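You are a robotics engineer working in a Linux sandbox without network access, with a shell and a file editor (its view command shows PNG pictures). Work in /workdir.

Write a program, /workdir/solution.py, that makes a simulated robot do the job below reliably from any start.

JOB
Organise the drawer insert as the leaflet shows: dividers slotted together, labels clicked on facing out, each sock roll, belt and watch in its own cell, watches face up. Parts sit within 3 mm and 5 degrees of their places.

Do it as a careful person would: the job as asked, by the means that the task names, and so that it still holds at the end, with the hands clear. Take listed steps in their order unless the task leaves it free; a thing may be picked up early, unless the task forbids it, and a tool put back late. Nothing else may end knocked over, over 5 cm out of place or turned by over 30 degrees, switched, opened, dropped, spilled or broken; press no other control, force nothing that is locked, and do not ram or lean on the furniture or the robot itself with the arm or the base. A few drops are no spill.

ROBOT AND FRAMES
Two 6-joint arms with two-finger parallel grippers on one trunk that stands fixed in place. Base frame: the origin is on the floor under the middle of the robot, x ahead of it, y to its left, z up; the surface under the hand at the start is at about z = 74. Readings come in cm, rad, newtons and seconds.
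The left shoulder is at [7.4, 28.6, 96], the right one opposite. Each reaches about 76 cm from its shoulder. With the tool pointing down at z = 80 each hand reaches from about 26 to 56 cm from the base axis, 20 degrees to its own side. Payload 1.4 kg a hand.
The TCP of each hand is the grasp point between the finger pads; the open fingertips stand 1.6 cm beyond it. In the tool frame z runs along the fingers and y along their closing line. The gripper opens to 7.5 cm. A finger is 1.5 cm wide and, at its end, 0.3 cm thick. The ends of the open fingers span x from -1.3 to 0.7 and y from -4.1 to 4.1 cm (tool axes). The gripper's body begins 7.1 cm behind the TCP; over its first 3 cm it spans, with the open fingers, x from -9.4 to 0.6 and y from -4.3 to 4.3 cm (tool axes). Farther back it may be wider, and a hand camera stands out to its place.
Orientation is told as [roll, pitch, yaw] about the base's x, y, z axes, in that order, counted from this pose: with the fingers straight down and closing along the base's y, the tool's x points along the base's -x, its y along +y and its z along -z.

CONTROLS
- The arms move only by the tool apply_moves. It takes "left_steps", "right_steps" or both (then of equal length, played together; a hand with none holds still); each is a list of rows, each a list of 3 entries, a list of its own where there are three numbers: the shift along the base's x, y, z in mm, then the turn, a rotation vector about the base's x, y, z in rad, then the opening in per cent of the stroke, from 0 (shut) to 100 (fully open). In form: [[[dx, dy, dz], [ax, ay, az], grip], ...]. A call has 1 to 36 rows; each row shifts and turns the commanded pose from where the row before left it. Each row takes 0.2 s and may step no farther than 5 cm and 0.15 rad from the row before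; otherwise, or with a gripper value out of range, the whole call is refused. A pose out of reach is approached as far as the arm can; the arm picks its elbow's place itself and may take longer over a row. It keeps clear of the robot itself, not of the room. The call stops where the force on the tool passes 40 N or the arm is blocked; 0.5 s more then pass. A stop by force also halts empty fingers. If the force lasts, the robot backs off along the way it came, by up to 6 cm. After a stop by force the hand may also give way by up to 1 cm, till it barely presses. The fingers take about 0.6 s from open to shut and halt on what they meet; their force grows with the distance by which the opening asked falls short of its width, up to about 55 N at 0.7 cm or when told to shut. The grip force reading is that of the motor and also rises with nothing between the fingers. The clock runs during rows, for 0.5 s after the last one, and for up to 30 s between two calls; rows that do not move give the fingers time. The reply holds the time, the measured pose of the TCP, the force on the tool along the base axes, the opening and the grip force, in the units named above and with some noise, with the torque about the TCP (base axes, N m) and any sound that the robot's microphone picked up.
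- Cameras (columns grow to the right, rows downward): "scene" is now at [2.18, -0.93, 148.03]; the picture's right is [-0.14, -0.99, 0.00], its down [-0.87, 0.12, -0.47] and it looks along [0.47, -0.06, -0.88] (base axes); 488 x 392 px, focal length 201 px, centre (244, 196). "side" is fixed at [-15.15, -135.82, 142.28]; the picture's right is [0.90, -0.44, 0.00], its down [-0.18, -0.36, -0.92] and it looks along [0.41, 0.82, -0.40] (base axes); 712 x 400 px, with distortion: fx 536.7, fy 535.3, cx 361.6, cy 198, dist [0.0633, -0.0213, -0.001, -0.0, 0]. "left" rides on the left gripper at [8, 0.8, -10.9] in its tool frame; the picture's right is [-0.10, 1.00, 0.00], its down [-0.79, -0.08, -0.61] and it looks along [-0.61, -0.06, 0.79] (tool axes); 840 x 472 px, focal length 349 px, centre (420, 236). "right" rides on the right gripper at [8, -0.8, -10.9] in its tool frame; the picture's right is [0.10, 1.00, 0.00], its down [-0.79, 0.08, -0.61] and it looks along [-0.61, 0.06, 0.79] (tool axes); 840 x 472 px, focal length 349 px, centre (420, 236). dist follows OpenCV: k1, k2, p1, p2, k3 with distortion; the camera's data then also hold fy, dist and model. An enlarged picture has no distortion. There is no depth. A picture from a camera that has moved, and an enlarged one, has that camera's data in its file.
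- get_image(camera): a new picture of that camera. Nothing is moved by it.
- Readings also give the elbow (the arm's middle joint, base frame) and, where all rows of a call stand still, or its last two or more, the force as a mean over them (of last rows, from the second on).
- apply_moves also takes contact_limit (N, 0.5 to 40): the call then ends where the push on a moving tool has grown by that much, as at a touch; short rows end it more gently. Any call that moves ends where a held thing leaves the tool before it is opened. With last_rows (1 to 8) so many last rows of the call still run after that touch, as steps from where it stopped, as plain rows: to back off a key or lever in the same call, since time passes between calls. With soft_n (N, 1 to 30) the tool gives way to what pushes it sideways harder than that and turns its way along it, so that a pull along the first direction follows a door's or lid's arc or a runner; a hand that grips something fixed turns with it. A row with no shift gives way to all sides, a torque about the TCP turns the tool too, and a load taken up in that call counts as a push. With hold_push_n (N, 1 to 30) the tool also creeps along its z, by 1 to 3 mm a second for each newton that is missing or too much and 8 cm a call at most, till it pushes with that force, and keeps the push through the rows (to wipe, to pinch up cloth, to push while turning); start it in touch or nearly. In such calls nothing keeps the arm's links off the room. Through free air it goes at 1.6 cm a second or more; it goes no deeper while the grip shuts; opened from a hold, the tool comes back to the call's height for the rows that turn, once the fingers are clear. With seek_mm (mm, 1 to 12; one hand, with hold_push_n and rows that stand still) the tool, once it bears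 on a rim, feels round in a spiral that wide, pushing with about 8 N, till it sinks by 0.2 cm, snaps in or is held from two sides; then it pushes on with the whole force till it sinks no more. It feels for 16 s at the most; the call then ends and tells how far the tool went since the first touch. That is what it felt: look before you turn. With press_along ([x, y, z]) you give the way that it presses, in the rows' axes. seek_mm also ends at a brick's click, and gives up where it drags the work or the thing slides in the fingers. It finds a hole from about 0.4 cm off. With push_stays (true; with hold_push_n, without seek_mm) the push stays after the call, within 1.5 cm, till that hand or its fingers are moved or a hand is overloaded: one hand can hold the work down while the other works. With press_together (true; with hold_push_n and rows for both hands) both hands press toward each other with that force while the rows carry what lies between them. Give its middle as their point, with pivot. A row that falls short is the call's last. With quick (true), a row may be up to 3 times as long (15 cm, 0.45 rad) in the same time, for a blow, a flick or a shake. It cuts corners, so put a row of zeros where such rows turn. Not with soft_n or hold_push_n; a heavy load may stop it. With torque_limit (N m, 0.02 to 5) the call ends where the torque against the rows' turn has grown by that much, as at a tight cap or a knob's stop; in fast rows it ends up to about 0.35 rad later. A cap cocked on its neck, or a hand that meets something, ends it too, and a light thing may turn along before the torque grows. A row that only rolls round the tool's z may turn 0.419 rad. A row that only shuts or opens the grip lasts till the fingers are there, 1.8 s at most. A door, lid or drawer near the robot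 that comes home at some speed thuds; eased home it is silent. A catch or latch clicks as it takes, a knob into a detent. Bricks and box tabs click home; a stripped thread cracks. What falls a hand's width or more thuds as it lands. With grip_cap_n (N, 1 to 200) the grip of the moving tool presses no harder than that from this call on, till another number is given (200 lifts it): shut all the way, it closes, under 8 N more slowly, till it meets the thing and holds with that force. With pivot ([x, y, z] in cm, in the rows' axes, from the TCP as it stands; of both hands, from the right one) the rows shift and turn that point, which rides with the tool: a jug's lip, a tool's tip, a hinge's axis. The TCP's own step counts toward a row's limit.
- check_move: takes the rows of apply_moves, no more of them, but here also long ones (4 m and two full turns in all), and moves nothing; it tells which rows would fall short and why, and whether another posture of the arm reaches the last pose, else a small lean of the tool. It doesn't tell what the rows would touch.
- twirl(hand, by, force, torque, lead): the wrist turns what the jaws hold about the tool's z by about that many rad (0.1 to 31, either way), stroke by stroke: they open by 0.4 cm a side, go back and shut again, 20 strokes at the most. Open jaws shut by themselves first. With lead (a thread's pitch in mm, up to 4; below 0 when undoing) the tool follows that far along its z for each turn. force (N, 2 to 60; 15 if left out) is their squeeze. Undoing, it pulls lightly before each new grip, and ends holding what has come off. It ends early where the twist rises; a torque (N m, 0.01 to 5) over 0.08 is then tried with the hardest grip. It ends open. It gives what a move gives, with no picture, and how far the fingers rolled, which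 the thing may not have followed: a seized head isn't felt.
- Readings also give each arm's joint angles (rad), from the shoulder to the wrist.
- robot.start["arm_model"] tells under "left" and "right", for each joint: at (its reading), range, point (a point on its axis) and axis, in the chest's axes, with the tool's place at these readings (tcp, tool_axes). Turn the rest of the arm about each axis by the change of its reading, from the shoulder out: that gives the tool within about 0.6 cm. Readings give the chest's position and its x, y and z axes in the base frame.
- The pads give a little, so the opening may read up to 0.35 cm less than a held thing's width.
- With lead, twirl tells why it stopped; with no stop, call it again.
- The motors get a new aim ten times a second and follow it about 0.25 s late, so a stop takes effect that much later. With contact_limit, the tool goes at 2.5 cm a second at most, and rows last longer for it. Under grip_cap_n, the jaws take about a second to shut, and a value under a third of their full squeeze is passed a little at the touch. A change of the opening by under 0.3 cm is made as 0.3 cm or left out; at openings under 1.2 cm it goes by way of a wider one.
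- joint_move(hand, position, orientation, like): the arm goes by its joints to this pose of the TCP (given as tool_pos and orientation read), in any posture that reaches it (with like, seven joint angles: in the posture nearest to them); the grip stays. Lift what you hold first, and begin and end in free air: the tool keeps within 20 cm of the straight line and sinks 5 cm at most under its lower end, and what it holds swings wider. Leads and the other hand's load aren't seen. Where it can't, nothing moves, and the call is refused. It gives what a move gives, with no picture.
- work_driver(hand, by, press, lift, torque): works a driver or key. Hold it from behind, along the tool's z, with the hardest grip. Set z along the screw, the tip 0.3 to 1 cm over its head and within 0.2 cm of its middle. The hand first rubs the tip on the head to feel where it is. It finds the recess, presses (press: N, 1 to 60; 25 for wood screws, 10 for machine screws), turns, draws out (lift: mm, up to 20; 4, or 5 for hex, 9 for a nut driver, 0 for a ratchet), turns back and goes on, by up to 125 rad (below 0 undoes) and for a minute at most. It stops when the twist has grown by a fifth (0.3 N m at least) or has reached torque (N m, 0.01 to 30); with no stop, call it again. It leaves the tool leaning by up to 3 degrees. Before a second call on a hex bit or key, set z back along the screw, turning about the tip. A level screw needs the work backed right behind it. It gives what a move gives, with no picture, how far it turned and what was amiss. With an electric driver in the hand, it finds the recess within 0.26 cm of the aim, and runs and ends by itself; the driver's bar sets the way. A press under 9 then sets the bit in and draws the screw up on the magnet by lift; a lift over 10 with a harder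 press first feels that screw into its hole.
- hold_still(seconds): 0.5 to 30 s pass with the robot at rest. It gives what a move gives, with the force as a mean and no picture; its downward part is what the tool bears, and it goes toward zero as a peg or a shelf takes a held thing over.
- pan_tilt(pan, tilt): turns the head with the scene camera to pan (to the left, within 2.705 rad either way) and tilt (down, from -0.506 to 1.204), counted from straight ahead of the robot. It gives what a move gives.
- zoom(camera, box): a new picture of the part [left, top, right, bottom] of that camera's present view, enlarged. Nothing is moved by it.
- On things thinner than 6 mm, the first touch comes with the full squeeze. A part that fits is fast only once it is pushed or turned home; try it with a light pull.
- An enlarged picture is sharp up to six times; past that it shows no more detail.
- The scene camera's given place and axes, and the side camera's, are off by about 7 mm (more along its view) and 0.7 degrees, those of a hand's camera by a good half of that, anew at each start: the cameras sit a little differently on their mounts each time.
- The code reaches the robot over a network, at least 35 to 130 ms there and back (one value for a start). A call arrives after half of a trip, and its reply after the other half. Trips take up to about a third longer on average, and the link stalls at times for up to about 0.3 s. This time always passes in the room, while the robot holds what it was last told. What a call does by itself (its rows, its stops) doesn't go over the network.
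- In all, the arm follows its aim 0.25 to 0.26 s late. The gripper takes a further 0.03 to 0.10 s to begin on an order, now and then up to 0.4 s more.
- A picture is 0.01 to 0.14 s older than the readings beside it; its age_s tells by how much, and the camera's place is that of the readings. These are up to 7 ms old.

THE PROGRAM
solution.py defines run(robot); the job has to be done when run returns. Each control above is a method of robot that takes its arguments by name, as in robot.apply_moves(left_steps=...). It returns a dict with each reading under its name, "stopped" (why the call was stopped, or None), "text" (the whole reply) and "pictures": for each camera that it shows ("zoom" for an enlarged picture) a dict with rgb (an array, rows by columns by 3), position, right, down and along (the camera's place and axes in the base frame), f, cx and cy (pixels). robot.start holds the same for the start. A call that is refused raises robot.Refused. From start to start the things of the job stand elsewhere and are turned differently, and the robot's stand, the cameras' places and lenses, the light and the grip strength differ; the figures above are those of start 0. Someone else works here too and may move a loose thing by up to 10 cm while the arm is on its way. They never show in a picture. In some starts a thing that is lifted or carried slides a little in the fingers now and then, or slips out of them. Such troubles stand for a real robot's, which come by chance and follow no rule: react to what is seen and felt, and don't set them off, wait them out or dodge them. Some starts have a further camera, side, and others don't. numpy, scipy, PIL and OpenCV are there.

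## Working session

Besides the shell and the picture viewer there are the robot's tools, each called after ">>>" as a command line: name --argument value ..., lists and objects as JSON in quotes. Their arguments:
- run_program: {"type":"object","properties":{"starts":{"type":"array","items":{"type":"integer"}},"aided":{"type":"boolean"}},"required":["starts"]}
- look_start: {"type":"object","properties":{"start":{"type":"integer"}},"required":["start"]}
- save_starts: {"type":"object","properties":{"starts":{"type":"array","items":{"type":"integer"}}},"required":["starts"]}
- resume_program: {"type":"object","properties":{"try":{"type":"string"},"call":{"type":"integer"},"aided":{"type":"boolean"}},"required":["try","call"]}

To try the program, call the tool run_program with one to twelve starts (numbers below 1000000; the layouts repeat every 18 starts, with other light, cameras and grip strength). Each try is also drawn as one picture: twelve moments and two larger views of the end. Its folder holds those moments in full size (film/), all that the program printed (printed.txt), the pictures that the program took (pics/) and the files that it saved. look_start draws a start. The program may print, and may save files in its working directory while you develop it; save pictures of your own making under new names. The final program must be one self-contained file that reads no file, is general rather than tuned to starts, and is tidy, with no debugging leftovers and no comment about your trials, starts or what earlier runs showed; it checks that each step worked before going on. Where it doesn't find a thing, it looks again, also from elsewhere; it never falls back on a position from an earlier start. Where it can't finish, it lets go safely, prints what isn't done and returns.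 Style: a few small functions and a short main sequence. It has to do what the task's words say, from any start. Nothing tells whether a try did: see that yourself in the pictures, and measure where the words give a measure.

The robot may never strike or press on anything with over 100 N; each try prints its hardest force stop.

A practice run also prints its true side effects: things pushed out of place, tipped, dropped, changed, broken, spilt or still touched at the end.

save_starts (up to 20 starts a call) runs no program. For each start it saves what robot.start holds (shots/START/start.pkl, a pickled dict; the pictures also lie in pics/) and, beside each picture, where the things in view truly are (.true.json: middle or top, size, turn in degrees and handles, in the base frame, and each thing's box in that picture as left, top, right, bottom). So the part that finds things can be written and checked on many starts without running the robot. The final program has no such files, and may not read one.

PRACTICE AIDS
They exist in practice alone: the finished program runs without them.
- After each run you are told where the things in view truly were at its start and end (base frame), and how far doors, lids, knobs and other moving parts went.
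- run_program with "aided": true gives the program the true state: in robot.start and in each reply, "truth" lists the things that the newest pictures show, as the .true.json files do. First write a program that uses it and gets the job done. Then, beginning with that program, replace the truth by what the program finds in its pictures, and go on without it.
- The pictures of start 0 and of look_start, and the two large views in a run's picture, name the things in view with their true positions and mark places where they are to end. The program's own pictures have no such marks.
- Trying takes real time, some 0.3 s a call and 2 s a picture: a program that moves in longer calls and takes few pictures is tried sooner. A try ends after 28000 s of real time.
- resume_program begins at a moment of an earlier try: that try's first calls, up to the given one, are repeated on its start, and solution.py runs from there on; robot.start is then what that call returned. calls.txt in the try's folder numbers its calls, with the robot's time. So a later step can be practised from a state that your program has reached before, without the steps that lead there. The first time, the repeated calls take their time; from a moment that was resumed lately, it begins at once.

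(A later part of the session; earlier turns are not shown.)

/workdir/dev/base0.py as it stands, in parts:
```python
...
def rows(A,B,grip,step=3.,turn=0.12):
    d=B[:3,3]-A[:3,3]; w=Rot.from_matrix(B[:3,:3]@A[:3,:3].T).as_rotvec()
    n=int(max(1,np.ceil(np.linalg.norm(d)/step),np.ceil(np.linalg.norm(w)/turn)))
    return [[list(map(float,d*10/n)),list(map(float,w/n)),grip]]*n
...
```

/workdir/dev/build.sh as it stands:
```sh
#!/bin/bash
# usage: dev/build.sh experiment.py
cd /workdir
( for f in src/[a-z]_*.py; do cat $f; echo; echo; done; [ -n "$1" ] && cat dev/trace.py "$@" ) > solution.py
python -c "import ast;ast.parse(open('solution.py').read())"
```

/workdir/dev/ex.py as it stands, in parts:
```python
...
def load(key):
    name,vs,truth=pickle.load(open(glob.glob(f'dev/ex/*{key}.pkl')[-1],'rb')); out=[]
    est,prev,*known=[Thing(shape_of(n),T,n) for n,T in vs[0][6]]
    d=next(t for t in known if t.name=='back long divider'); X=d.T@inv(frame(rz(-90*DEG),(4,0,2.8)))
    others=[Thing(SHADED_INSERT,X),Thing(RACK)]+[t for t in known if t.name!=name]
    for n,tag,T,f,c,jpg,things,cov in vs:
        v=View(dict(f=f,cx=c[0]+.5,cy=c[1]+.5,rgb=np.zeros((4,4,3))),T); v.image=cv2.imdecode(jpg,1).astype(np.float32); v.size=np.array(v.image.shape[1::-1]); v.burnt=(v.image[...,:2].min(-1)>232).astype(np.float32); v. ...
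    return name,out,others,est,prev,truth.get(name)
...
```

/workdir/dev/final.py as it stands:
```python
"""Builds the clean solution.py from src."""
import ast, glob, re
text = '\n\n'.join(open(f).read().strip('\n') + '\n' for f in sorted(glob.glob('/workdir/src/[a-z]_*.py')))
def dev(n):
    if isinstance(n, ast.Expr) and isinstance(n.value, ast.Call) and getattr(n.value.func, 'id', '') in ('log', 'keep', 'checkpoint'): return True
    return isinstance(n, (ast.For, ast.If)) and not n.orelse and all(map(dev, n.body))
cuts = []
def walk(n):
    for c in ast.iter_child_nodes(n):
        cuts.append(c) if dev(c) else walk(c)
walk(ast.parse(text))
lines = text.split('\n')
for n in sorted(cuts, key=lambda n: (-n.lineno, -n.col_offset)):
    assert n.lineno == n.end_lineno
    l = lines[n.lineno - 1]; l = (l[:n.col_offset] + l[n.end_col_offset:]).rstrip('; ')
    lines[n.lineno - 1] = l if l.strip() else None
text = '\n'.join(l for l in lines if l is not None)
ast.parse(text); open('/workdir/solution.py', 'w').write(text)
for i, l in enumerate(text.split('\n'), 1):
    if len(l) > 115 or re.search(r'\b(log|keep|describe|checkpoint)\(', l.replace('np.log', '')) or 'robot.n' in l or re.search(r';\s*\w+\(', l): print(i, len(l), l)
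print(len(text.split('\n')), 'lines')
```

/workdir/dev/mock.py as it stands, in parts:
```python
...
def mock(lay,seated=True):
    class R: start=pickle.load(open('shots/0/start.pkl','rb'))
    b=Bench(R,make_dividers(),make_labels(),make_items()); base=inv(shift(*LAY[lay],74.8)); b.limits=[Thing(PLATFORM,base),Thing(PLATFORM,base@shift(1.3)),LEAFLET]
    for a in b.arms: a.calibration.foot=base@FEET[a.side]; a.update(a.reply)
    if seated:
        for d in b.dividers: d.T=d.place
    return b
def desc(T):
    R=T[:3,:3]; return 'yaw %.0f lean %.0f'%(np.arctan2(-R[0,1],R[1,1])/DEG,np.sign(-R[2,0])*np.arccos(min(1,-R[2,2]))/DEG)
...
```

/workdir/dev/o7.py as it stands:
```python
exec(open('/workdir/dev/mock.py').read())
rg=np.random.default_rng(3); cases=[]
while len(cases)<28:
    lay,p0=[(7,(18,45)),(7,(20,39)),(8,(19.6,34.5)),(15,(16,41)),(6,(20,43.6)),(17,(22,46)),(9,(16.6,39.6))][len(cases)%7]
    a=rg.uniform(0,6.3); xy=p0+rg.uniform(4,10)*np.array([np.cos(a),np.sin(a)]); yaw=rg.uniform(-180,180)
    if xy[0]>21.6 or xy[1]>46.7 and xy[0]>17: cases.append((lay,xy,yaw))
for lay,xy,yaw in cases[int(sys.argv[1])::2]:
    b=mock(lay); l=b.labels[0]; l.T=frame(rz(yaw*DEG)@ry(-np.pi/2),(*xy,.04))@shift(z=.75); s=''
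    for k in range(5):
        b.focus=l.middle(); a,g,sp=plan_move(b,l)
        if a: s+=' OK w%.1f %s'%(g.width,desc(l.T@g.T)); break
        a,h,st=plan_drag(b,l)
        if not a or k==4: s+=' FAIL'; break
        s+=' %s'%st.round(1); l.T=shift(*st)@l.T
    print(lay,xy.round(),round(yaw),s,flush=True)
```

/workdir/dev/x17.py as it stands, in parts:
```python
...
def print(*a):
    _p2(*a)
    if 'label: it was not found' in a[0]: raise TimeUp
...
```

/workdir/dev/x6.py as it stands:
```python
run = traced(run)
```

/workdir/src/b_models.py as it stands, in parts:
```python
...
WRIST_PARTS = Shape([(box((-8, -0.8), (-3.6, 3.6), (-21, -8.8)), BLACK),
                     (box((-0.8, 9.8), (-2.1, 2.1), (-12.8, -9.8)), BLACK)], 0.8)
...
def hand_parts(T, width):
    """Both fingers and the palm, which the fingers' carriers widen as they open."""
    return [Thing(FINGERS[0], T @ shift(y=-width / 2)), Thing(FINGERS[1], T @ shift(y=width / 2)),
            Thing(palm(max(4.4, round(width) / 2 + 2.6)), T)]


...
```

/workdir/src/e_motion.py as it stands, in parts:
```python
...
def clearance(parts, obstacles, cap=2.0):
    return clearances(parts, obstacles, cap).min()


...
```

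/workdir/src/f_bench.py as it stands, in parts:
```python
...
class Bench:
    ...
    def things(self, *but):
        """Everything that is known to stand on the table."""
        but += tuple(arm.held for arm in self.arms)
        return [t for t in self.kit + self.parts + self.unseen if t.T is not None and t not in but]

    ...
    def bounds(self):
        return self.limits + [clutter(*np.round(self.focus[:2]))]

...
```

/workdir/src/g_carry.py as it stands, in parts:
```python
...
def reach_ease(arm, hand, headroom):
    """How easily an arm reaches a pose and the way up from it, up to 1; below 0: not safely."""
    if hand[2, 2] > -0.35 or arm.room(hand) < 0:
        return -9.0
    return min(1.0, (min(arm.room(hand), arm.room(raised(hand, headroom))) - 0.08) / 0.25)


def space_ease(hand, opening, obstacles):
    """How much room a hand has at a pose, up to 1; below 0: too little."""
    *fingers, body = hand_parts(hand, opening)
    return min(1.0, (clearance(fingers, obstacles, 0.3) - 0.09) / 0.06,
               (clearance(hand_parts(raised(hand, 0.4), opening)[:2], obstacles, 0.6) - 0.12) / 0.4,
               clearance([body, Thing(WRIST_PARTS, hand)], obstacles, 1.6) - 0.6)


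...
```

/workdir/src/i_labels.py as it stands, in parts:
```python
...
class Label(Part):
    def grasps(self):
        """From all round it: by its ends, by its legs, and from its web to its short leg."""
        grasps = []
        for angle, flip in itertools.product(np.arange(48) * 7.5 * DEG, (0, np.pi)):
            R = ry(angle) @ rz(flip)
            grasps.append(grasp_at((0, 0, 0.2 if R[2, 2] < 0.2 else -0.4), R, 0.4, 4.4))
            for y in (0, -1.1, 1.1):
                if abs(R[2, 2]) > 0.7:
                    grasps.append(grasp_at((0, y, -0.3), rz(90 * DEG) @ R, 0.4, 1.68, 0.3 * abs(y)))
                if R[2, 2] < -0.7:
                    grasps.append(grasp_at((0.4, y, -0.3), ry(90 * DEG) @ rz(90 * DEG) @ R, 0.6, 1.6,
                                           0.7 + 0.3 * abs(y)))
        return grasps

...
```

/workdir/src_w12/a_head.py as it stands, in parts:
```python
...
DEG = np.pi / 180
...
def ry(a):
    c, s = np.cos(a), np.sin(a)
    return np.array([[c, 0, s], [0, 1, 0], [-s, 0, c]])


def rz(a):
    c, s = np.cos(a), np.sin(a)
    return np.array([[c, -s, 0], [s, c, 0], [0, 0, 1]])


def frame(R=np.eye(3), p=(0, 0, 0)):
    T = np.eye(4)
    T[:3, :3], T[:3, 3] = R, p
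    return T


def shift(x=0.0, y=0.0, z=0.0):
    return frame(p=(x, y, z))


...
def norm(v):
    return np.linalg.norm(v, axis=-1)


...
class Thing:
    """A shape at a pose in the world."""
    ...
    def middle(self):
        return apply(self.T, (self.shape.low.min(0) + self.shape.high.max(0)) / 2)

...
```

```bash
cd /workdir && sed -i 's/                if R\[2, 2\] < -0.7:/                if R[2, 2] < -0.45:/' src/i_labels.py && sed -i 's/^for lay,xy,yaw in cases\[int/cases=[c for c in cases if c[0] in (15,17)]\nfor lay,xy,yaw in cases[int/' dev/o7.py && (timeout 570 python dev/o7.py 0 & timeout 570 python dev/o7.py 1; wait) | sort; python - <<'EOF'
import glob,json,numpy as np
for r in ('039_start134','039_start137'):
    fs=sorted(glob.glob('/workdir/runs/%s/pics/*.json'%r),key=lambda f:int(f.split('/')[-1].split('_')[0]))
    L=[(f.split('/')[-1][:-5],np.array(json.load(open(f))['position'])) for f in fs if 'left' in f or 'right' in f]
    print(r,[L[i][0] for i in range(1,len(L)-1) if np.linalg.norm(L[i][1]-L[i-1][1])<1.5 and np.linalg.norm(L[i][1]-L[i+1][1])<1.5])
EOF
```

```text
15 [20. 49.] 91  [-5.9  0.4] OK w1.6 yaw 1 lean 45
15 [22. 40.] -67  [1.7 1.5] [0.2 2.5] [-0.1  1.7] [-4.4  3.9] FAIL
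15 [22. 41.] 97  [0.9 2.7] [-3.9  4.4] [-5.9  0.4] OK w1.6 yaw 7 lean 38
15 [25. 38.] 88  [-0.7  0. ] FAIL
17 [23. 42.] 75  OK w1.6 yaw -15 lean 38
17 [24. 38.] -161  FAIL
17 [25. 52.] -34  [-5.9 -0.4] OK w4.4 yaw -34 lean 45
17 [27. 40.] 52  [-2.1  0.4] [-0.1  0.9] [0.1 1.1] [-0.1  0.9] FAIL
039_start134 ['958_right']
039_start137 []
```

```bash
cd /workdir && cat > dev/o8.py <<'EOF'
exec(open('/workdir/dev/mock.py').read())
for lay,xy,yaw in ((17,(24,38),-161),(17,(25,40.4),52),(15,(25,38),88),(15,(22,40),-67),(7,(26,45.5),-144)):
    b=mock(lay); l=b.labels[0]; l.T=frame(rz(yaw*DEG)@ry(-np.pi/2),(*xy,.04))@shift(z=.75); b.focus=l.middle(); obs=b.things(l)+b.bounds(); rows=[]
    for g in l.grasps():
        h=l.T@g.T; e=reach_ease(b.left,h,6)
        if e>-1.5:
            *f,body=hand_parts(h,g.width+1)
            rows.append((min(e,space_ease(h,g.width+1,obs)),'w%.1f %s reach %.1f space %.1f | fingers rack %.2f clut %.2f body rack %.2f clut %.2f'%(g.width,desc(h),e,space_ease(h,g.width+1,obs),clearance(f,[b.rack]),clearance(f,obs[-1:]),clearance([body,Thing(WRIST_PARTS,h)],[b.rack]),clearance([body,Thing(WRIST_PARTS,h)],obs[-1:]))))
    print(lay,xy,yaw); [print('   ',r[1]) for r in sorted(rows)[::-1][:3]]
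EOF
timeout 300 python dev/o8.py; python - <<'EOF'
import cv2,numpy as np,glob
P='/workdir/runs/039_start134/pics/'
fs=sorted([f for f in glob.glob(P+'*.png') if 925<=int(f.split('/')[-1].split('_')[0])<=1005],key=lambda f:int(f.split('/')[-1].split('_')[0]))
print([f.split('/')[-1][:-4] for f in fs])
ims=[cv2.putText(cv2.resize(cv2.imread(f),(380,240),interpolation=cv2.INTER_AREA),f.split('/')[-1][:-4],(5,15),0,.5,(0,255,255)) for f in fs[:16]]
ims+=[0*ims[0]]*(16-len(ims))
cv2.imwrite('/workdir/dev/t.png',np.vstack([np.hstack(ims[i:i+4]) for i in (0,4,8,12)]))
EOF
```

```text
17 (24, 38) -161
    w4.4 yaw 19 lean 38 reach -0.5 space 0.3 | fingers rack 0.16 clut 1.17 body rack 0.90 clut 1.18
    w4.4 yaw 19 lean 45 reach 1.0 space -1.0 | fingers rack 0.14 clut 0.99 body rack -0.44 clut 1.21
    w4.4 yaw 19 lean 68 reach 1.0 space -1.6 | fingers rack 0.14 clut 1.31 body rack -0.96 clut 1.20
17 (25, 40.4) 52
    w1.6 yaw -38 lean 60 reach 1.0 space -0.4 | fingers rack 0.43 clut 0.93 body rack 0.16 clut 0.51
    w1.6 yaw -38 lean 60 reach 1.0 space -0.4 | fingers rack 0.43 clut 0.90 body rack 0.16 clut 0.51
    w1.6 yaw -38 lean 60 reach 0.8 space -0.4 | fingers rack 0.43 clut 1.12 body rack 0.16 clut 0.49
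15 (25, 38) 88
    w1.6 yaw -2 lean 60 reach 0.9 space -1.6 | fingers rack 0.43 clut 2.00 body rack -0.98 clut 2.00
    w1.6 yaw -2 lean 60 reach 0.3 space -1.8 | fingers rack 0.43 clut 2.00 body rack -1.22 clut 2.00
15 (22, 40) -67
    w1.6 yaw 23 lean 45 reach -0.6 space 0.1 | fingers rack 0.40 clut 2.00 body rack 0.71 clut 2.00
    w1.6 yaw 23 lean 52 reach 1.0 space -0.8 | fingers rack 0.35 clut 2.00 body rack -0.22 clut 2.00
    w1.6 yaw 23 lean 60 reach 1.0 space -0.9 | fingers rack 0.30 clut 2.00 body rack -0.31 clut 2.00
7 (26, 45.5) -144
    w4.4 yaw 36 lean 52 reach 0.7 space -12.5 | fingers rack 0.13 clut -0.66 body rack -0.29 clut -1.02
    w4.4 yaw 36 lean 68 reach 1.0 space -13.9 | fingers rack 0.14 clut -0.74 body rack -0.39 clut -1.02
    w4.4 yaw 36 lean 60 reach 1.0 space -14.0 | fingers rack 0.13 clut -0.75 body rack -0.18 clut -1.02
['925_right', '926_zoom', '940_zoom', '941_right', '942_zoom', '957_zoom', '958_right', '959_zoom', '977_zoom', '978_right', '979_zoom', '998_zoom', '1003_left']
```

View /workdir/dev/t.png

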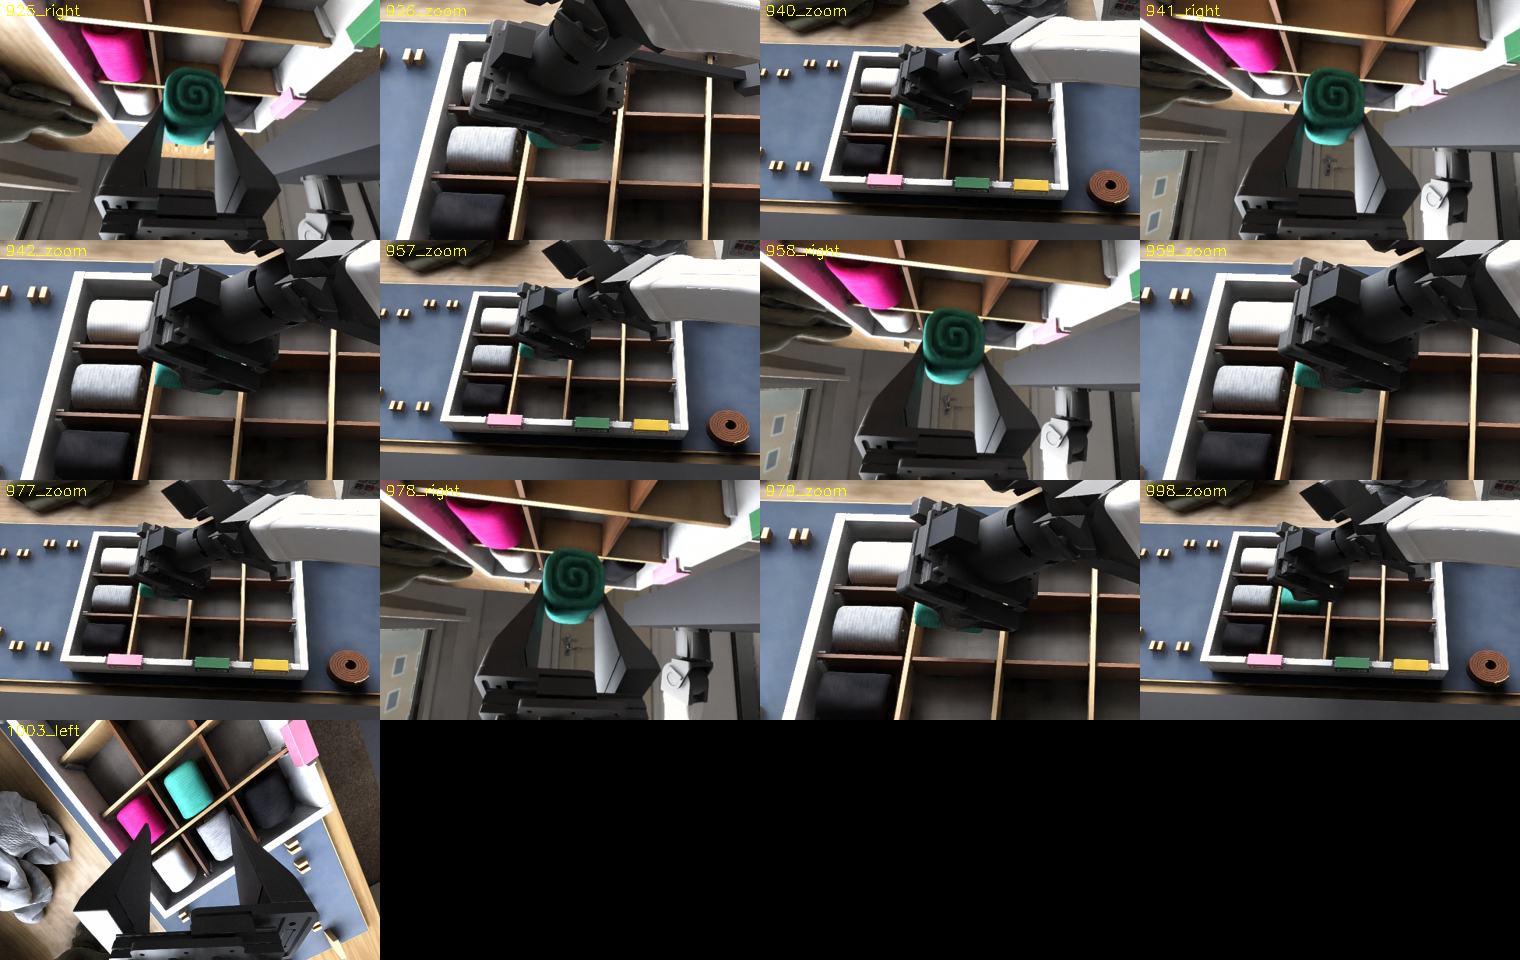

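```bash
cd /workdir && sed -i 's/                if R\[2, 2\] < -0.45:/                if R[2, 2] < -0.7:/' src/i_labels.py && python dev/final.py && python dev/unused.py | grep -v "^slack\|^stops\|^refuges\|^vantage\|^colour_test\|^goals\|^review\|_label" ; cp solution.py final_v2.py; dev/build.sh dev/x6.py
```

```text
2193 lines
long fit 35
long plan_move 37
long slot_divider 41
unused def run
undefined set()
```

>>> run_program --starts '[144,145,146,147,148,149,150,151,152,153,154,155]'

```text
start 144: the program ran to its end; ended at 2160 s after 985 calls; force stops 0; side effects: none; picture: runs/042_start144/film.png
truly, at the start (base frame, cm): drawer insert middle [35.5, -4.0, 78.0], turned -90.0 degrees; long divider middle [37.5, 16.5, 76.8], turned 0.0 degrees; long divider middle [37.5, 20.3, 76.8], turned 0.0 degrees; short divider middle [37.5, 24.1, 76.8], turned 0.0 degrees; short divider middle [37.5, 27.9, 76.8], turned 0.0 degrees; short divider middle [37.5, 31.7, 76.8], turned 0.0 degrees; sock roll middle [41.9, -26.0, 77.2], turned -96.0 degrees; sock roll middle [24.5, -34.8, 77.2], turned -90.0 degrees; sock roll middle [41.9, -43.6, 77.2], turned -84.0 degrees; sock roll middle [33.2, -26.0, 77.2], turned -96.0 degrees; sock roll middle [50.6, -30.6, 77.2], turned 127.0 degrees; sock roll middle [33.8, -45.8, 77.2], turned -98.0 degrees; coiled belt middle [50.6, -43.6, 76.3], turned -90.0 degrees; coiled belt middle [24.5, -26.0, 76.3], turned 20.0 degrees; coiled belt middle [33.2, -34.8, 76.3], turned 130.0 degrees; padded watch middle [53.0, -53.6, 76.2], turned 159.0 degrees
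truly, at the end (base frame, cm): drawer insert middle [35.5, -3.8, 78.0], turned -90.0 degrees; long divider middle [39.5, -3.9, 77.6], turned -90.0 degrees; long divider middle [31.5, -3.9, 77.6], turned -90.0 degrees; short divider middle [35.4, -11.4, 77.6], turned 0.0 degrees; short divider middle [35.5, -3.9, 77.6], turned 0.0 degrees; short divider middle [35.5, 3.6, 77.6], turned 0.0 degrees; sock roll middle [43.3, 7.5, 78.0], turned -90.0 degrees; sock roll middle [35.5, 7.5, 78.0], turned -90.0 degrees; sock roll middle [27.5, 7.3, 78.0], turned 90.0 degrees; sock roll middle [43.4, -0.1, 78.0], turned -90.0 degrees; sock roll middle [35.4, -0.2, 78.0], turned -90.0 degrees; sock roll middle [27.5, -0.2, 78.0], turned 91.0 degrees; coiled belt middle [43.5, -7.5, 77.1], turned 90.0 degrees; coiled belt middle [35.5, -7.7, 77.1], turned 50.0 degrees; coiled belt middle [27.4, -7.7, 77.1], turned -110.0 degrees; padded watch middle [43.5, -15.2, 77.8], turned -91.0 degrees
The drawer insert is organised.

start 145: the program ran to its end; ended at 2875 s after 1364 calls; force stops 0; side effects: none; picture: runs/042_start145/film.png
truly, at the start (base frame, cm): drawer insert middle [45.9, -4.0, 78.0], turned -91.0 degrees; long divider middle [48.2, 16.4, 76.8], turned -1.0 degrees; long divider middle [48.2, 20.2, 76.8], turned -1.0 degrees; short divider middle [48.3, 24.0, 76.8], turned -1.0 degrees; short divider middle [48.4, 27.8, 76.8], turned -1.0 degrees; short divider middle [48.4, 31.6, 76.8], turned -1.0 degrees; sock roll middle [52.0, -26.1, 77.2], turned -97.0 degrees; sock roll middle [34.4, -34.7, 77.2], turned -91.0 degrees; sock roll middle [51.7, -43.7, 77.2], turned -85.0 degrees; sock roll middle [43.2, -26.0, 77.2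], turned -97.0 degrees; sock roll middle [60.5, -35.1, 77.2], turned -91.0 degrees; sock roll middle [43.0, -43.6, 77.2], turned -85.0 degrees; coiled belt middle [60.6, -48.8, 76.2], turned 144.0 degrees; coiled belt middle [34.5, -25.9, 76.3], turned 19.0 degrees; coiled belt middle [43.1, -34.8, 76.3], turned 129.0 degrees; padded watch middle [62.1, -25.4, 77.0], turned 55.0 degrees
truly, at the end (base frame, cm): drawer insert middle [46.8, -12.8, 78.0], turned -89.0 degrees; long divider middle [50.8, -12.7, 77.6], turned -89.0 degrees; long divider middle [42.9, -12.9, 77.6], turned -89.0 degrees; short divider middle [46.9, -20.3, 77.6], turned 1.0 degrees; short divider middle [46.8, -12.8, 77.6], turned 1.0 degrees; short divider middle [46.7, -5.3, 77.6], turned 1.0 degrees; sock roll middle [54.6, -1.5, 78.0], turned -89.0 degrees; sock roll middle [46.4, -1.5, 78.0], turned -87.0 degrees; sock roll middle [38.5, -1.6, 78.0], turned 91.0 degrees; sock roll middle [54.7, -9.0, 78.0], turned -89.0 degrees; sock roll middle [46.7, -9.0, 78.0], turned 91.0 degrees; sock roll middle [38.7, -9.2, 78.0], turned 91.0 degrees; coiled belt middle [55.0, -16.4, 77.1], turned 128.0 degrees; coiled belt middle [46.8, -16.3, 77.1], turned 154.0 degrees; coiled belt middle [38.8, -16.6, 77.1], turned 161.0 degrees; padded watch middle [54.9, -23.7, 77.8], turned 94.0 degrees
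The drawer insert is organised.

start 146: the program ran to its end; ended at 2321 s after 999 calls; force stops 0; side effects: none; picture: runs/042_start146/film.png
truly, at the start (base frame, cm): drawer insert middle [40.5, 1.0, 78.0], turned -90.0 degrees; long divider middle [42.5, 21.5, 76.8], turned 0.0 degrees; long divider middle [42.5, 25.3, 76.8], turned 0.0 degrees; short divider middle [42.5, 29.1, 76.8], turned 0.0 degrees; short divider middle [42.5, 32.9, 76.8], turned 0.0 degrees; short divider middle [42.5, 36.7, 76.8], turned 0.0 degrees; sock roll middle [46.9, -21.0, 77.2], turned -96.0 degrees; sock roll middle [26.2, -30.8, 77.2], turned 58.0 degrees; sock roll middle [46.9, -38.6, 77.2], turned -84.0 degrees; sock roll middle [38.2, -21.0, 77.2], turned -96.0 degrees; sock roll middle [56.5, -28.2, 77.2], turned 8.0 degrees; sock roll middle [38.2, -38.6, 77.2], turned -84.0 degrees; coiled belt middle [55.6, -38.6, 76.3], turned -90.0 degrees; coiled belt middle [29.5, -21.0, 76.3], turned 20.0 degrees; coiled belt middle [39.8, -31.1, 76.3], turned 2.0 degrees; padded watch middle [55.6, -21.0, 77.0], turned -90.0 degrees
truly, at the end (base frame, cm): drawer insert middle [40.5, 1.1, 78.0], turned -90.0 degrees; long divider middle [44.4, 1.1, 77.6], turned -90.0 degrees; long divider middle [36.5, 1.1, 77.6], turned -90.0 degrees; short divider middle [40.5, -6.3, 77.6], turned 0.0 degrees; short divider middle [40.5, 1.1, 77.6], turned 0.0 degrees; short divider middle [40.4, 8.6, 77.6], turned 0.0 degrees; sock roll middle [48.4, 12.3, 78.0], turned -91.0 degrees; sock roll middle [40.4, 12.2, 78.0], turned -90.0 degrees; sock roll middle [32.5, 12.2, 78.0], turned 90.0 degrees; sock roll middle [48.5, 4.7, 78.0], turned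 -90.0 degrees; sock roll middle [40.5, 4.8, 78.0], turned 89.0 degrees; sock roll middle [32.6, 4.8, 78.0], turned 89.0 degrees; coiled belt middle [48.4, -2.7, 77.1], turned 14.0 degrees; coiled belt middle [40.3, -2.5, 77.1], turned 140.0 degrees; coiled belt middle [32.5, -2.7, 77.1], turned -44.0 degrees; padded watch middle [48.5, -10.2, 77.8], turned -89.0 degrees
The drawer insert is organised.

start 147: the program ran to its end; ended at 2071 s after 984 calls; force stops 0; side effects: none; picture: runs/042_start147/film.png
truly, at the start (base frame, cm): drawer insert middle [40.5, 6.0, 78.0], turned -90.0 degrees; long divider middle [42.5, 26.5, 76.8], turned 0.0 degrees; long divider middle [42.5, 30.3, 76.8], turned 0.0 degrees; short divider middle [42.5, 34.1, 76.8], turned 0.0 degrees; short divider middle [42.5, 37.9, 76.8], turned 0.0 degrees; short divider middle [42.5, 41.7, 76.8], turned 0.0 degrees; sock roll middle [46.9, -16.0, 77.2], turned -96.0 degrees; sock roll middle [29.5, -24.8, 77.2], turned -90.0 degrees; sock roll middle [46.9, -33.6, 77.2], turned -84.0 degrees; sock roll middle [38.2, -16.0, 77.2], turned -96.0 degrees; sock roll middle [57.2, -15.0, 77.2], turned 93.0 degrees; sock roll middle [35.3, -32.9, 77.2], turned -136.0 degrees; coiled belt middle [57.2, -30.1, 76.3], turned 128.0 degrees; coiled belt middle [29.5, -16.0, 76.3], turned 20.0 degrees; coiled belt middle [36.9, -24.4, 76.3], turned -96.0 degrees; padded watch middle [55.0, -43.7, 76.2], turned -172.0 degrees
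truly, at the end (base frame, cm): drawer insert middle [40.5, 6.0, 78.0], turned -90.0 degrees; long divider middle [44.5, 6.0, 77.6], turned -90.0 degrees; long divider middle [36.5, 6.0, 77.6], turned -90.0 degrees; short divider middle [40.5, -1.5, 77.6], turned 0.0 degrees; short divider middle [40.5, 6.1, 77.6], turned 0.0 degrees; short divider middle [40.5, 13.6, 77.6], turned 0.0 degrees; sock roll middle [48.4, 17.4, 78.0], turned -90.0 degrees; sock roll middle [40.5, 17.3, 78.0], turned -90.0 degrees; sock roll middle [32.4, 17.3, 78.0], turned 89.0 degrees; sock roll middle [48.5, 9.8, 78.0], turned -90.0 degrees; sock roll middle [40.5, 9.7, 78.0], turned 89.0 degrees; sock roll middle [32.4, 9.8, 78.0], turned -89.0 degrees; coiled belt middle [48.4, 2.4, 77.1], turned 128.0 degrees; coiled belt middle [40.5, 2.4, 77.1], turned 110.0 degrees; coiled belt middle [32.4, 2.2, 77.1], turned -156.0 degrees; padded watch middle [48.5, -5.2, 77.8], turned -90.0 degrees
The drawer insert is organised.

start 148: the program ran to its end; ended at 2400 s after 1061 calls; force stops 0; side effects: none; picture: runs/042_start148/film.png
truly, at the start (base frame, cm): drawer insert middle [40.5, 6.0, 78.0], turned -90.0 degrees; long divider middle [42.5, 26.5, 76.8], turned 0.0 degrees; long divider middle [42.5, 30.3, 76.8], turned 0.0 degrees; short divider middle [42.5, 34.1, 76.8], turned 0.0 degrees; short divider middle [42.5, 37.9, 76.8], turned 0.0 degrees; short divider middle [42.5, 41.7, 76.8], turned 0.0 degrees; sock roll middle [46.9, -16.0, 77.2], turned -96.0 degrees; sock roll middle [29.5, -24.8, 77.2], turned -90.0 degrees; sock roll middle [46.9, -33.6, 77.2], turned -84.0 degrees; sock roll middle [39.9, -16.1, 77.2], turned 2.0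 degrees; sock roll middle [55.1, -27.4, 77.2], turned -70.0 degrees; sock roll middle [38.0, -35.1, 77.2], turned -96.0 degrees; coiled belt middle [51.4, -43.6, 75.5], turned -136.0 degrees; coiled belt middle [29.5, -16.0, 76.3], turned 20.0 degrees; coiled belt middle [38.2, -24.8, 76.3], turned 130.0 degrees; padded watch middle [56.0, -18.5, 77.0], turned -48.0 degrees
truly, at the end (base frame, cm): drawer insert middle [40.5, 6.0, 78.0], turned -90.0 degrees; long divider middle [44.5, 6.0, 77.6], turned -90.0 degrees; long divider middle [36.5, 6.0, 77.6], turned -90.0 degrees; short divider middle [40.5, -1.5, 77.6], turned 0.0 degrees; short divider middle [40.5, 6.0, 77.6], turned 0.0 degrees; short divider middle [40.5, 13.5, 77.6], turned 0.0 degrees; sock roll middle [48.4, 17.2, 78.0], turned -91.0 degrees; sock roll middle [40.3, 17.3, 78.0], turned -91.0 degrees; sock roll middle [32.5, 17.2, 78.0], turned 89.0 degrees; sock roll middle [48.6, 9.7, 78.0], turned -91.0 degrees; sock roll middle [40.3, 9.7, 78.0], turned 89.0 degrees; sock roll middle [32.5, 9.7, 78.0], turned -90.0 degrees; coiled belt middle [48.5, 2.2, 77.1], turned -2.0 degrees; coiled belt middle [40.5, 2.3, 77.1], turned 95.0 degrees; coiled belt middle [32.5, 2.2, 77.1], turned -98.0 degrees; padded watch middle [48.3, -5.2, 77.8], turned 89.0 degrees
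The drawer insert is organised.

start 149: the program ran to its end; ended at 2516 s after 1108 calls; force stops 0; side effects: none; picture: runs/042_start149/film.png
truly, at the start (base frame, cm): drawer insert middle [45.5, 11.0, 78.0], turned -90.0 degrees; long divider middle [47.5, 31.5, 76.8], turned 0.0 degrees; long divider middle [47.5, 35.3, 76.8], turned 0.0 degrees; short divider middle [47.5, 39.1, 76.8], turned 0.0 degrees; short divider middle [47.5, 42.9, 76.8], turned 0.0 degrees; short divider middle [47.5, 46.7, 76.8], turned 0.0 degrees; sock roll middle [51.9, -11.0, 77.2], turned -96.0 degrees; sock roll middle [31.5, -20.2, 77.2], turned -99.0 degrees; sock roll middle [51.9, -28.6, 77.2], turned -84.0 degrees; sock roll middle [43.2, -11.0, 77.2], turned -96.0 degrees; sock roll middle [52.9, -37.8, 76.4], turned 26.0 degrees; sock roll middle [43.2, -28.6, 77.2], turned -84.0 degrees; coiled belt middle [59.4, -22.9, 76.3], turned 72.0 degrees; coiled belt middle [33.0, -11.8, 76.3], turned 79.0 degrees; coiled belt middle [43.2, -19.8, 76.3], turned 130.0 degrees; padded watch middle [63.1, -9.2, 77.0], turned 120.0 degrees
truly, at the end (base frame, cm): drawer insert middle [45.5, 11.0, 78.0], turned -90.0 degrees; long divider middle [49.5, 11.0, 77.6], turned -90.0 degrees; long divider middle [41.5, 11.0, 77.6], turned -90.0 degrees; short divider middle [45.5, 3.5, 77.6], turned 0.0 degrees; short divider middle [45.5, 11.0, 77.6], turned 0.0 degrees; short divider middle [45.5, 18.6, 77.6], turned 0.0 degrees; sock roll middle [53.6, 22.3, 78.0], turned -90.0 degrees; sock roll middle [45.4, 22.4, 78.0], turned -90.0 degrees; sock roll middle [37.4, 22.2, 78.0], turned 91.0 degrees; sock roll middle [53.5, 14.8, 78.0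], turned -91.0 degrees; sock roll middle [45.4, 14.7, 78.0], turned 90.0 degrees; sock roll middle [37.5, 14.7, 78.0], turned -90.0 degrees; coiled belt middle [53.5, 7.2, 77.1], turned 177.0 degrees; coiled belt middle [45.4, 7.2, 77.1], turned -72.0 degrees; coiled belt middle [37.2, 7.2, 77.1], turned -125.0 degrees; padded watch middle [53.6, -0.3, 77.8], turned 92.0 degrees
The drawer insert is organised.

start 150: the program ran to its end; ended at 2197 s after 997 calls; force stops 0; side effects: none; picture: runs/042_start150/film.png
truly, at the start (base frame, cm): drawer insert middle [39.9, 1.9, 78.0], turned -90.0 degrees; long divider middle [41.8, 22.4, 76.8], turned 0.0 degrees; long divider middle [41.8, 26.2, 76.8], turned 0.0 degrees; short divider middle [41.8, 30.0, 76.8], turned 0.0 degrees; short divider middle [41.7, 33.8, 76.8], turned 0.0 degrees; short divider middle [41.7, 37.6, 76.8], turned 0.0 degrees; sock roll middle [46.4, -20.1, 77.2], turned -96.0 degrees; sock roll middle [29.0, -28.9, 77.2], turned -90.0 degrees; sock roll middle [44.6, -37.2, 77.2], turned 177.0 degrees; sock roll middle [37.7, -20.1, 77.2], turned -96.0 degrees; sock roll middle [57.0, -29.2, 77.2], turned 92.0 degrees; sock roll middle [37.7, -37.7, 77.2], turned -84.0 degrees; coiled belt middle [51.8, -48.8, 75.5], turned 57.0 degrees; coiled belt middle [28.9, -20.1, 76.3], turned 20.0 degrees; coiled belt middle [37.7, -28.9, 76.3], turned 130.0 degrees; padded watch middle [57.3, -21.2, 77.0], turned -62.0 degrees
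truly, at the end (base frame, cm): drawer insert middle [39.9, 2.0, 78.0], turned -90.0 degrees; long divider middle [43.8, 2.0, 77.6], turned -90.0 degrees; long divider middle [35.9, 2.0, 77.6], turned -90.0 degrees; short divider middle [39.9, -5.5, 77.6], turned 0.0 degrees; short divider middle [39.9, 2.0, 77.6], turned 0.0 degrees; short divider middle [39.8, 9.5, 77.6], turned 0.0 degrees; sock roll middle [47.6, 13.3, 78.0], turned -89.0 degrees; sock roll middle [39.9, 13.2, 78.0], turned -90.0 degrees; sock roll middle [31.9, 13.2, 78.0], turned -90.0 degrees; sock roll middle [47.8, 5.8, 78.0], turned -89.0 degrees; sock roll middle [39.8, 5.6, 78.0], turned 90.0 degrees; sock roll middle [31.9, 5.7, 78.0], turned 90.0 degrees; coiled belt middle [48.0, -1.7, 77.1], turned 57.0 degrees; coiled belt middle [39.9, -2.0, 77.1], turned 50.0 degrees; coiled belt middle [31.6, -1.9, 77.1], turned -125.0 degrees; padded watch middle [47.8, -9.3, 77.8], turned -90.0 degrees
The drawer insert is organised.

start 151: the program ran to its end; ended at 2266 s after 1035 calls; force stops 0; side effects: none; picture: runs/042_start151/film.png
truly, at the start (base frame, cm): drawer insert middle [45.5, -4.0, 78.0], turned -90.0 degrees; long divider middle [47.5, 16.5, 76.8], turned 0.0 degrees; long divider middle [47.5, 20.3, 76.8], turned 0.0 degrees; short divider middle [47.5, 24.1, 76.8], turned 0.0 degrees; short divider middle [47.5, 27.9, 76.8], turned 0.0 degrees; short divider middle [47.5, 31.7, 76.8], turned 0.0 degrees; sock roll middle [51.9, -26.0, 77.2], turned -96.0 degrees; sock roll middle [31.8, -39.0, 77.2], turned -148.0 degrees; sock roll middle [51.9, -43.6, 77.2], turned -84.0 degrees; sock roll middle [43.2, -26.0, 77.2], turned -96.0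 degrees; sock roll middle [60.6, -34.8, 77.2], turned -90.0 degrees; sock roll middle [42.3, -45.5, 77.2], turned 7.0 degrees; coiled belt middle [62.1, -46.1, 76.3], turned -130.0 degrees; coiled belt middle [32.0, -29.2, 76.3], turned 178.0 degrees; coiled belt middle [43.2, -34.8, 76.3], turned 130.0 degrees; padded watch middle [60.6, -26.0, 77.0], turned -90.0 degrees
truly, at the end (base frame, cm): drawer insert middle [45.5, -3.9, 78.0], turned -90.0 degrees; long divider middle [49.5, -3.9, 77.6], turned -90.0 degrees; long divider middle [41.5, -3.9, 77.6], turned -90.0 degrees; short divider middle [45.5, -11.4, 77.6], turned 0.0 degrees; short divider middle [45.5, -3.9, 77.6], turned 0.0 degrees; short divider middle [45.5, 3.6, 77.6], turned 0.0 degrees; sock roll middle [53.5, 7.1, 78.0], turned -90.0 degrees; sock roll middle [45.4, 7.3, 78.0], turned -90.0 degrees; sock roll middle [37.4, 7.3, 78.0], turned 91.0 degrees; sock roll middle [53.6, -0.2, 78.0], turned -90.0 degrees; sock roll middle [45.4, -0.1, 78.0], turned -88.0 degrees; sock roll middle [37.5, -0.2, 78.0], turned 90.0 degrees; coiled belt middle [53.3, -7.7, 77.1], turned -85.0 degrees; coiled belt middle [45.5, -7.8, 77.1], turned 11.0 degrees; coiled belt middle [37.4, -7.7, 77.1], turned -140.0 degrees; padded watch middle [53.6, -15.2, 77.8], turned -89.0 degrees
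The drawer insert is organised.

start 152: the program ran to its end; ended at 3054 s after 1336 calls; force stops 0; side effects: none; picture: runs/042_start152/film.png
truly, at the start (base frame, cm): drawer insert middle [35.5, 6.0, 78.0], turned -90.0 degrees; long divider middle [37.5, 26.5, 76.8], turned 0.0 degrees; long divider middle [37.5, 30.3, 76.8], turned 0.0 degrees; short divider middle [37.5, 34.1, 76.8], turned 0.0 degrees; short divider middle [37.5, 37.9, 76.8], turned 0.0 degrees; short divider middle [37.5, 41.7, 76.8], turned 0.0 degrees; sock roll middle [41.9, -16.0, 77.2], turned -96.0 degrees; sock roll middle [24.6, -26.9, 77.2], turned 15.0 degrees; sock roll middle [41.9, -33.6, 77.2], turned -84.0 degrees; sock roll middle [33.2, -16.0, 77.2], turned -96.0 degrees; sock roll middle [51.5, -29.4, 77.2], turned 112.0 degrees; sock roll middle [28.9, -37.3, 77.2], turned -101.0 degrees; coiled belt middle [47.1, -43.5, 75.5], turned 95.0 degrees; coiled belt middle [24.5, -16.0, 76.3], turned 20.0 degrees; coiled belt middle [33.2, -24.8, 76.3], turned 130.0 degrees; padded watch middle [50.9, -13.7, 77.0], turned -173.0 degrees
truly, at the end (base frame, cm): drawer insert middle [35.5, 6.0, 78.0], turned -90.0 degrees; long divider middle [39.5, 6.0, 77.6], turned -90.0 degrees; long divider middle [31.5, 6.0, 77.6], turned -90.0 degrees; short divider middle [35.5, -1.5, 77.6], turned 0.0 degrees; short divider middle [35.5, 6.0, 77.6], turned 0.0 degrees; short divider middle [35.5, 13.5, 77.6], turned 0.0 degrees; sock roll middle [43.6, 17.3, 78.0], turned -90.0 degrees; sock roll middle [35.6, 17.3, 78.0], turned 90.0 degrees; sock roll middle [27.6, 17.5, 78.0], turned 89.0 degrees; sock roll middle [43.5, 9.8, 78.0], turned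 -90.0 degrees; sock roll middle [35.5, 9.8, 78.0], turned -91.0 degrees; sock roll middle [27.5, 9.7, 78.0], turned 90.0 degrees; coiled belt middle [43.3, 2.3, 77.1], turned -121.0 degrees; coiled belt middle [35.5, 2.2, 77.1], turned -85.0 degrees; coiled belt middle [27.5, 2.2, 77.1], turned -110.0 degrees; padded watch middle [43.5, -5.2, 77.8], turned -92.0 degrees
The drawer insert is organised.

start 153: the program ran to its end; ended at 2301 s after 1026 calls; force stops 0; side effects: none; picture: runs/042_start153/film.png
truly, at the start (base frame, cm): drawer insert middle [40.5, 6.0, 78.0], turned -90.0 degrees; long divider middle [42.5, 26.5, 76.8], turned 0.0 degrees; long divider middle [42.5, 30.3, 76.8], turned 0.0 degrees; short divider middle [42.5, 34.1, 76.8], turned 0.0 degrees; short divider middle [42.5, 37.9, 76.8], turned 0.0 degrees; short divider middle [42.5, 41.7, 76.8], turned 0.0 degrees; sock roll middle [46.9, -16.0, 77.2], turned -96.0 degrees; sock roll middle [29.5, -24.8, 77.2], turned -90.0 degrees; sock roll middle [46.9, -33.6, 77.2], turned -84.0 degrees; sock roll middle [38.2, -16.0, 77.2], turned -96.0 degrees; sock roll middle [48.2, -41.6, 76.4], turned 169.0 degrees; sock roll middle [39.5, -39.4, 76.9], turned -109.0 degrees; coiled belt middle [58.9, -43.0, 75.5], turned 5.0 degrees; coiled belt middle [31.0, -16.0, 76.3], turned -85.0 degrees; coiled belt middle [38.2, -24.8, 76.3], turned 130.0 degrees; padded watch middle [56.3, -32.4, 77.0], turned 89.0 degrees
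truly, at the end (base frame, cm): drawer insert middle [40.5, 6.0, 78.0], turned -90.0 degrees; long divider middle [44.5, 6.0, 77.6], turned -90.0 degrees; long divider middle [36.5, 6.0, 77.6], turned -90.0 degrees; short divider middle [40.5, -1.5, 77.6], turned 0.0 degrees; short divider middle [40.5, 6.0, 77.6], turned 0.0 degrees; short divider middle [40.5, 13.5, 77.6], turned 0.0 degrees; sock roll middle [48.5, 17.3, 78.0], turned 90.0 degrees; sock roll middle [40.5, 17.2, 78.0], turned -90.0 degrees; sock roll middle [32.5, 17.3, 78.0], turned 90.0 degrees; sock roll middle [48.5, 9.8, 78.0], turned -91.0 degrees; sock roll middle [40.6, 9.7, 78.0], turned -90.0 degrees; sock roll middle [32.4, 9.7, 78.0], turned 91.0 degrees; coiled belt middle [48.7, 2.3, 77.1], turned 65.0 degrees; coiled belt middle [40.4, 2.3, 77.1], turned -116.0 degrees; coiled belt middle [32.5, 2.3, 77.1], turned 70.0 degrees; padded watch middle [48.7, -5.3, 77.8], turned 88.0 degrees
The drawer insert is organised.

start 154: the program ran to its end; ended at 2138 s after 956 calls; force stops 0; side effects: none; picture: runs/042_start154/film.png
truly, at the start (base frame, cm): drawer insert middle [40.5, 1.0, 78.0], turned -90.0 degrees; long divider middle [42.5, 21.5, 76.8], turned 0.0 degrees; long divider middle [42.5, 25.3, 76.8], turned 0.0 degrees; short divider middle [42.5, 29.1, 76.8], turned 0.0 degrees; short divider middle [42.5, 32.9, 76.8], turned 0.0 degrees; short divider middle [42.5, 36.7, 76.8], turned 0.0 degrees; sock roll middle [46.9, -21.0, 77.2], turned -96.0 degrees; sock roll middle [29.5, -29.8, 77.2], turned -90.0 degrees; sock roll middle [46.9, -38.6, 77.2], turned -84.0 degrees; sock roll middle [38.2, -21.0, 77.2], turned -96.0 degrees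; sock roll middle [54.7, -30.8, 77.2], turned -33.0 degrees; sock roll middle [38.2, -38.6, 77.2], turned -84.0 degrees; coiled belt middle [57.2, -41.8, 76.3], turned 132.0 degrees; coiled belt middle [30.5, -20.7, 76.3], turned -7.0 degrees; coiled belt middle [38.2, -29.8, 76.3], turned 130.0 degrees; padded watch middle [55.6, -21.0, 77.0], turned -90.0 degrees
truly, at the end (base frame, cm): drawer insert middle [40.5, 1.0, 78.0], turned -90.0 degrees; long divider middle [44.5, 1.1, 77.6], turned -90.0 degrees; long divider middle [36.5, 1.1, 77.6], turned -90.0 degrees; short divider middle [40.5, -6.5, 77.6], turned 0.0 degrees; short divider middle [40.5, 1.0, 77.6], turned 0.0 degrees; short divider middle [40.5, 8.6, 77.6], turned 0.0 degrees; sock roll middle [48.6, 12.3, 78.0], turned -91.0 degrees; sock roll middle [40.4, 12.2, 78.0], turned -91.0 degrees; sock roll middle [32.4, 12.3, 78.0], turned 90.0 degrees; sock roll middle [48.5, 4.8, 78.0], turned -91.0 degrees; sock roll middle [40.3, 4.8, 78.0], turned 90.0 degrees; sock roll middle [32.5, 4.8, 78.0], turned 90.0 degrees; coiled belt middle [48.4, -2.6, 77.1], turned -150.0 degrees; coiled belt middle [40.5, -2.7, 77.1], turned 83.0 degrees; coiled belt middle [32.5, -2.7, 77.1], turned 70.0 degrees; padded watch middle [48.4, -10.2, 77.8], turned -90.0 degrees
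The drawer insert is organised.

start 155: the program ran to its end; ended at 2922 s after 1284 calls; force stops 0; side effects: none; picture: runs/042_start155/film.png
truly, at the start (base frame, cm): drawer insert middle [45.5, 6.0, 78.0], turned -90.0 degrees; long divider middle [47.5, 26.5, 76.8], turned 0.0 degrees; long divider middle [47.5, 30.3, 76.8], turned 0.0 degrees; short divider middle [47.5, 34.1, 76.8], turned 0.0 degrees; short divider middle [47.5, 37.9, 76.8], turned 0.0 degrees; short divider middle [47.5, 41.7, 76.8], turned 0.0 degrees; sock roll middle [51.9, -16.0, 77.2], turned -96.0 degrees; sock roll middle [34.5, -24.8, 77.2], turned -90.0 degrees; sock roll middle [51.9, -33.6, 77.2], turned -84.0 degrees; sock roll middle [43.2, -16.0, 77.2], turned -96.0 degrees; sock roll middle [59.5, -31.2, 77.2], turned -106.0 degrees; sock roll middle [43.2, -33.6, 77.2], turned -84.0 degrees; coiled belt middle [61.9, -42.4, 75.5], turned 108.0 degrees; coiled belt middle [34.5, -16.0, 76.3], turned 20.0 degrees; coiled belt middle [43.2, -24.8, 76.3], turned 130.0 degrees; padded watch middle [59.8, -18.8, 77.0], turned 15.0 degrees
truly, at the end (base frame, cm): drawer insert middle [45.5, 6.1, 78.0], turned -90.0 degrees; long divider middle [49.4, 6.1, 77.6], turned -90.0 degrees; long divider middle [41.5, 6.1, 77.6], turned -90.0 degrees; short divider middle [45.5, -1.4, 77.6], turned 0.0 degrees; short divider middle [45.5, 6.1, 77.6], turned 0.0 degrees; short divider middle [45.4, 13.5, 77.6], turned 0.0 degrees; sock roll middle [53.3, 17.4, 78.0], turned -90.0 degrees; sock roll middle [45.3, 17.4, 78.0], turned -92.0 degrees; sock roll middle [37.7, 17.3, 78.0], turned 89.0 degrees; sock roll middle [53.4, 9.9, 78.0],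 turned -91.0 degrees; sock roll middle [45.4, 9.8, 78.0], turned -89.0 degrees; sock roll middle [37.5, 9.7, 78.0], turned 90.0 degrees; coiled belt middle [53.6, 2.5, 77.1], turned 122.0 degrees; coiled belt middle [45.5, 2.3, 77.1], turned 64.0 degrees; coiled belt middle [37.4, 2.2, 77.1], turned -96.0 degrees; padded watch middle [53.5, -5.2, 77.8], turned 91.0 degrees
The drawer insert is organised.
```

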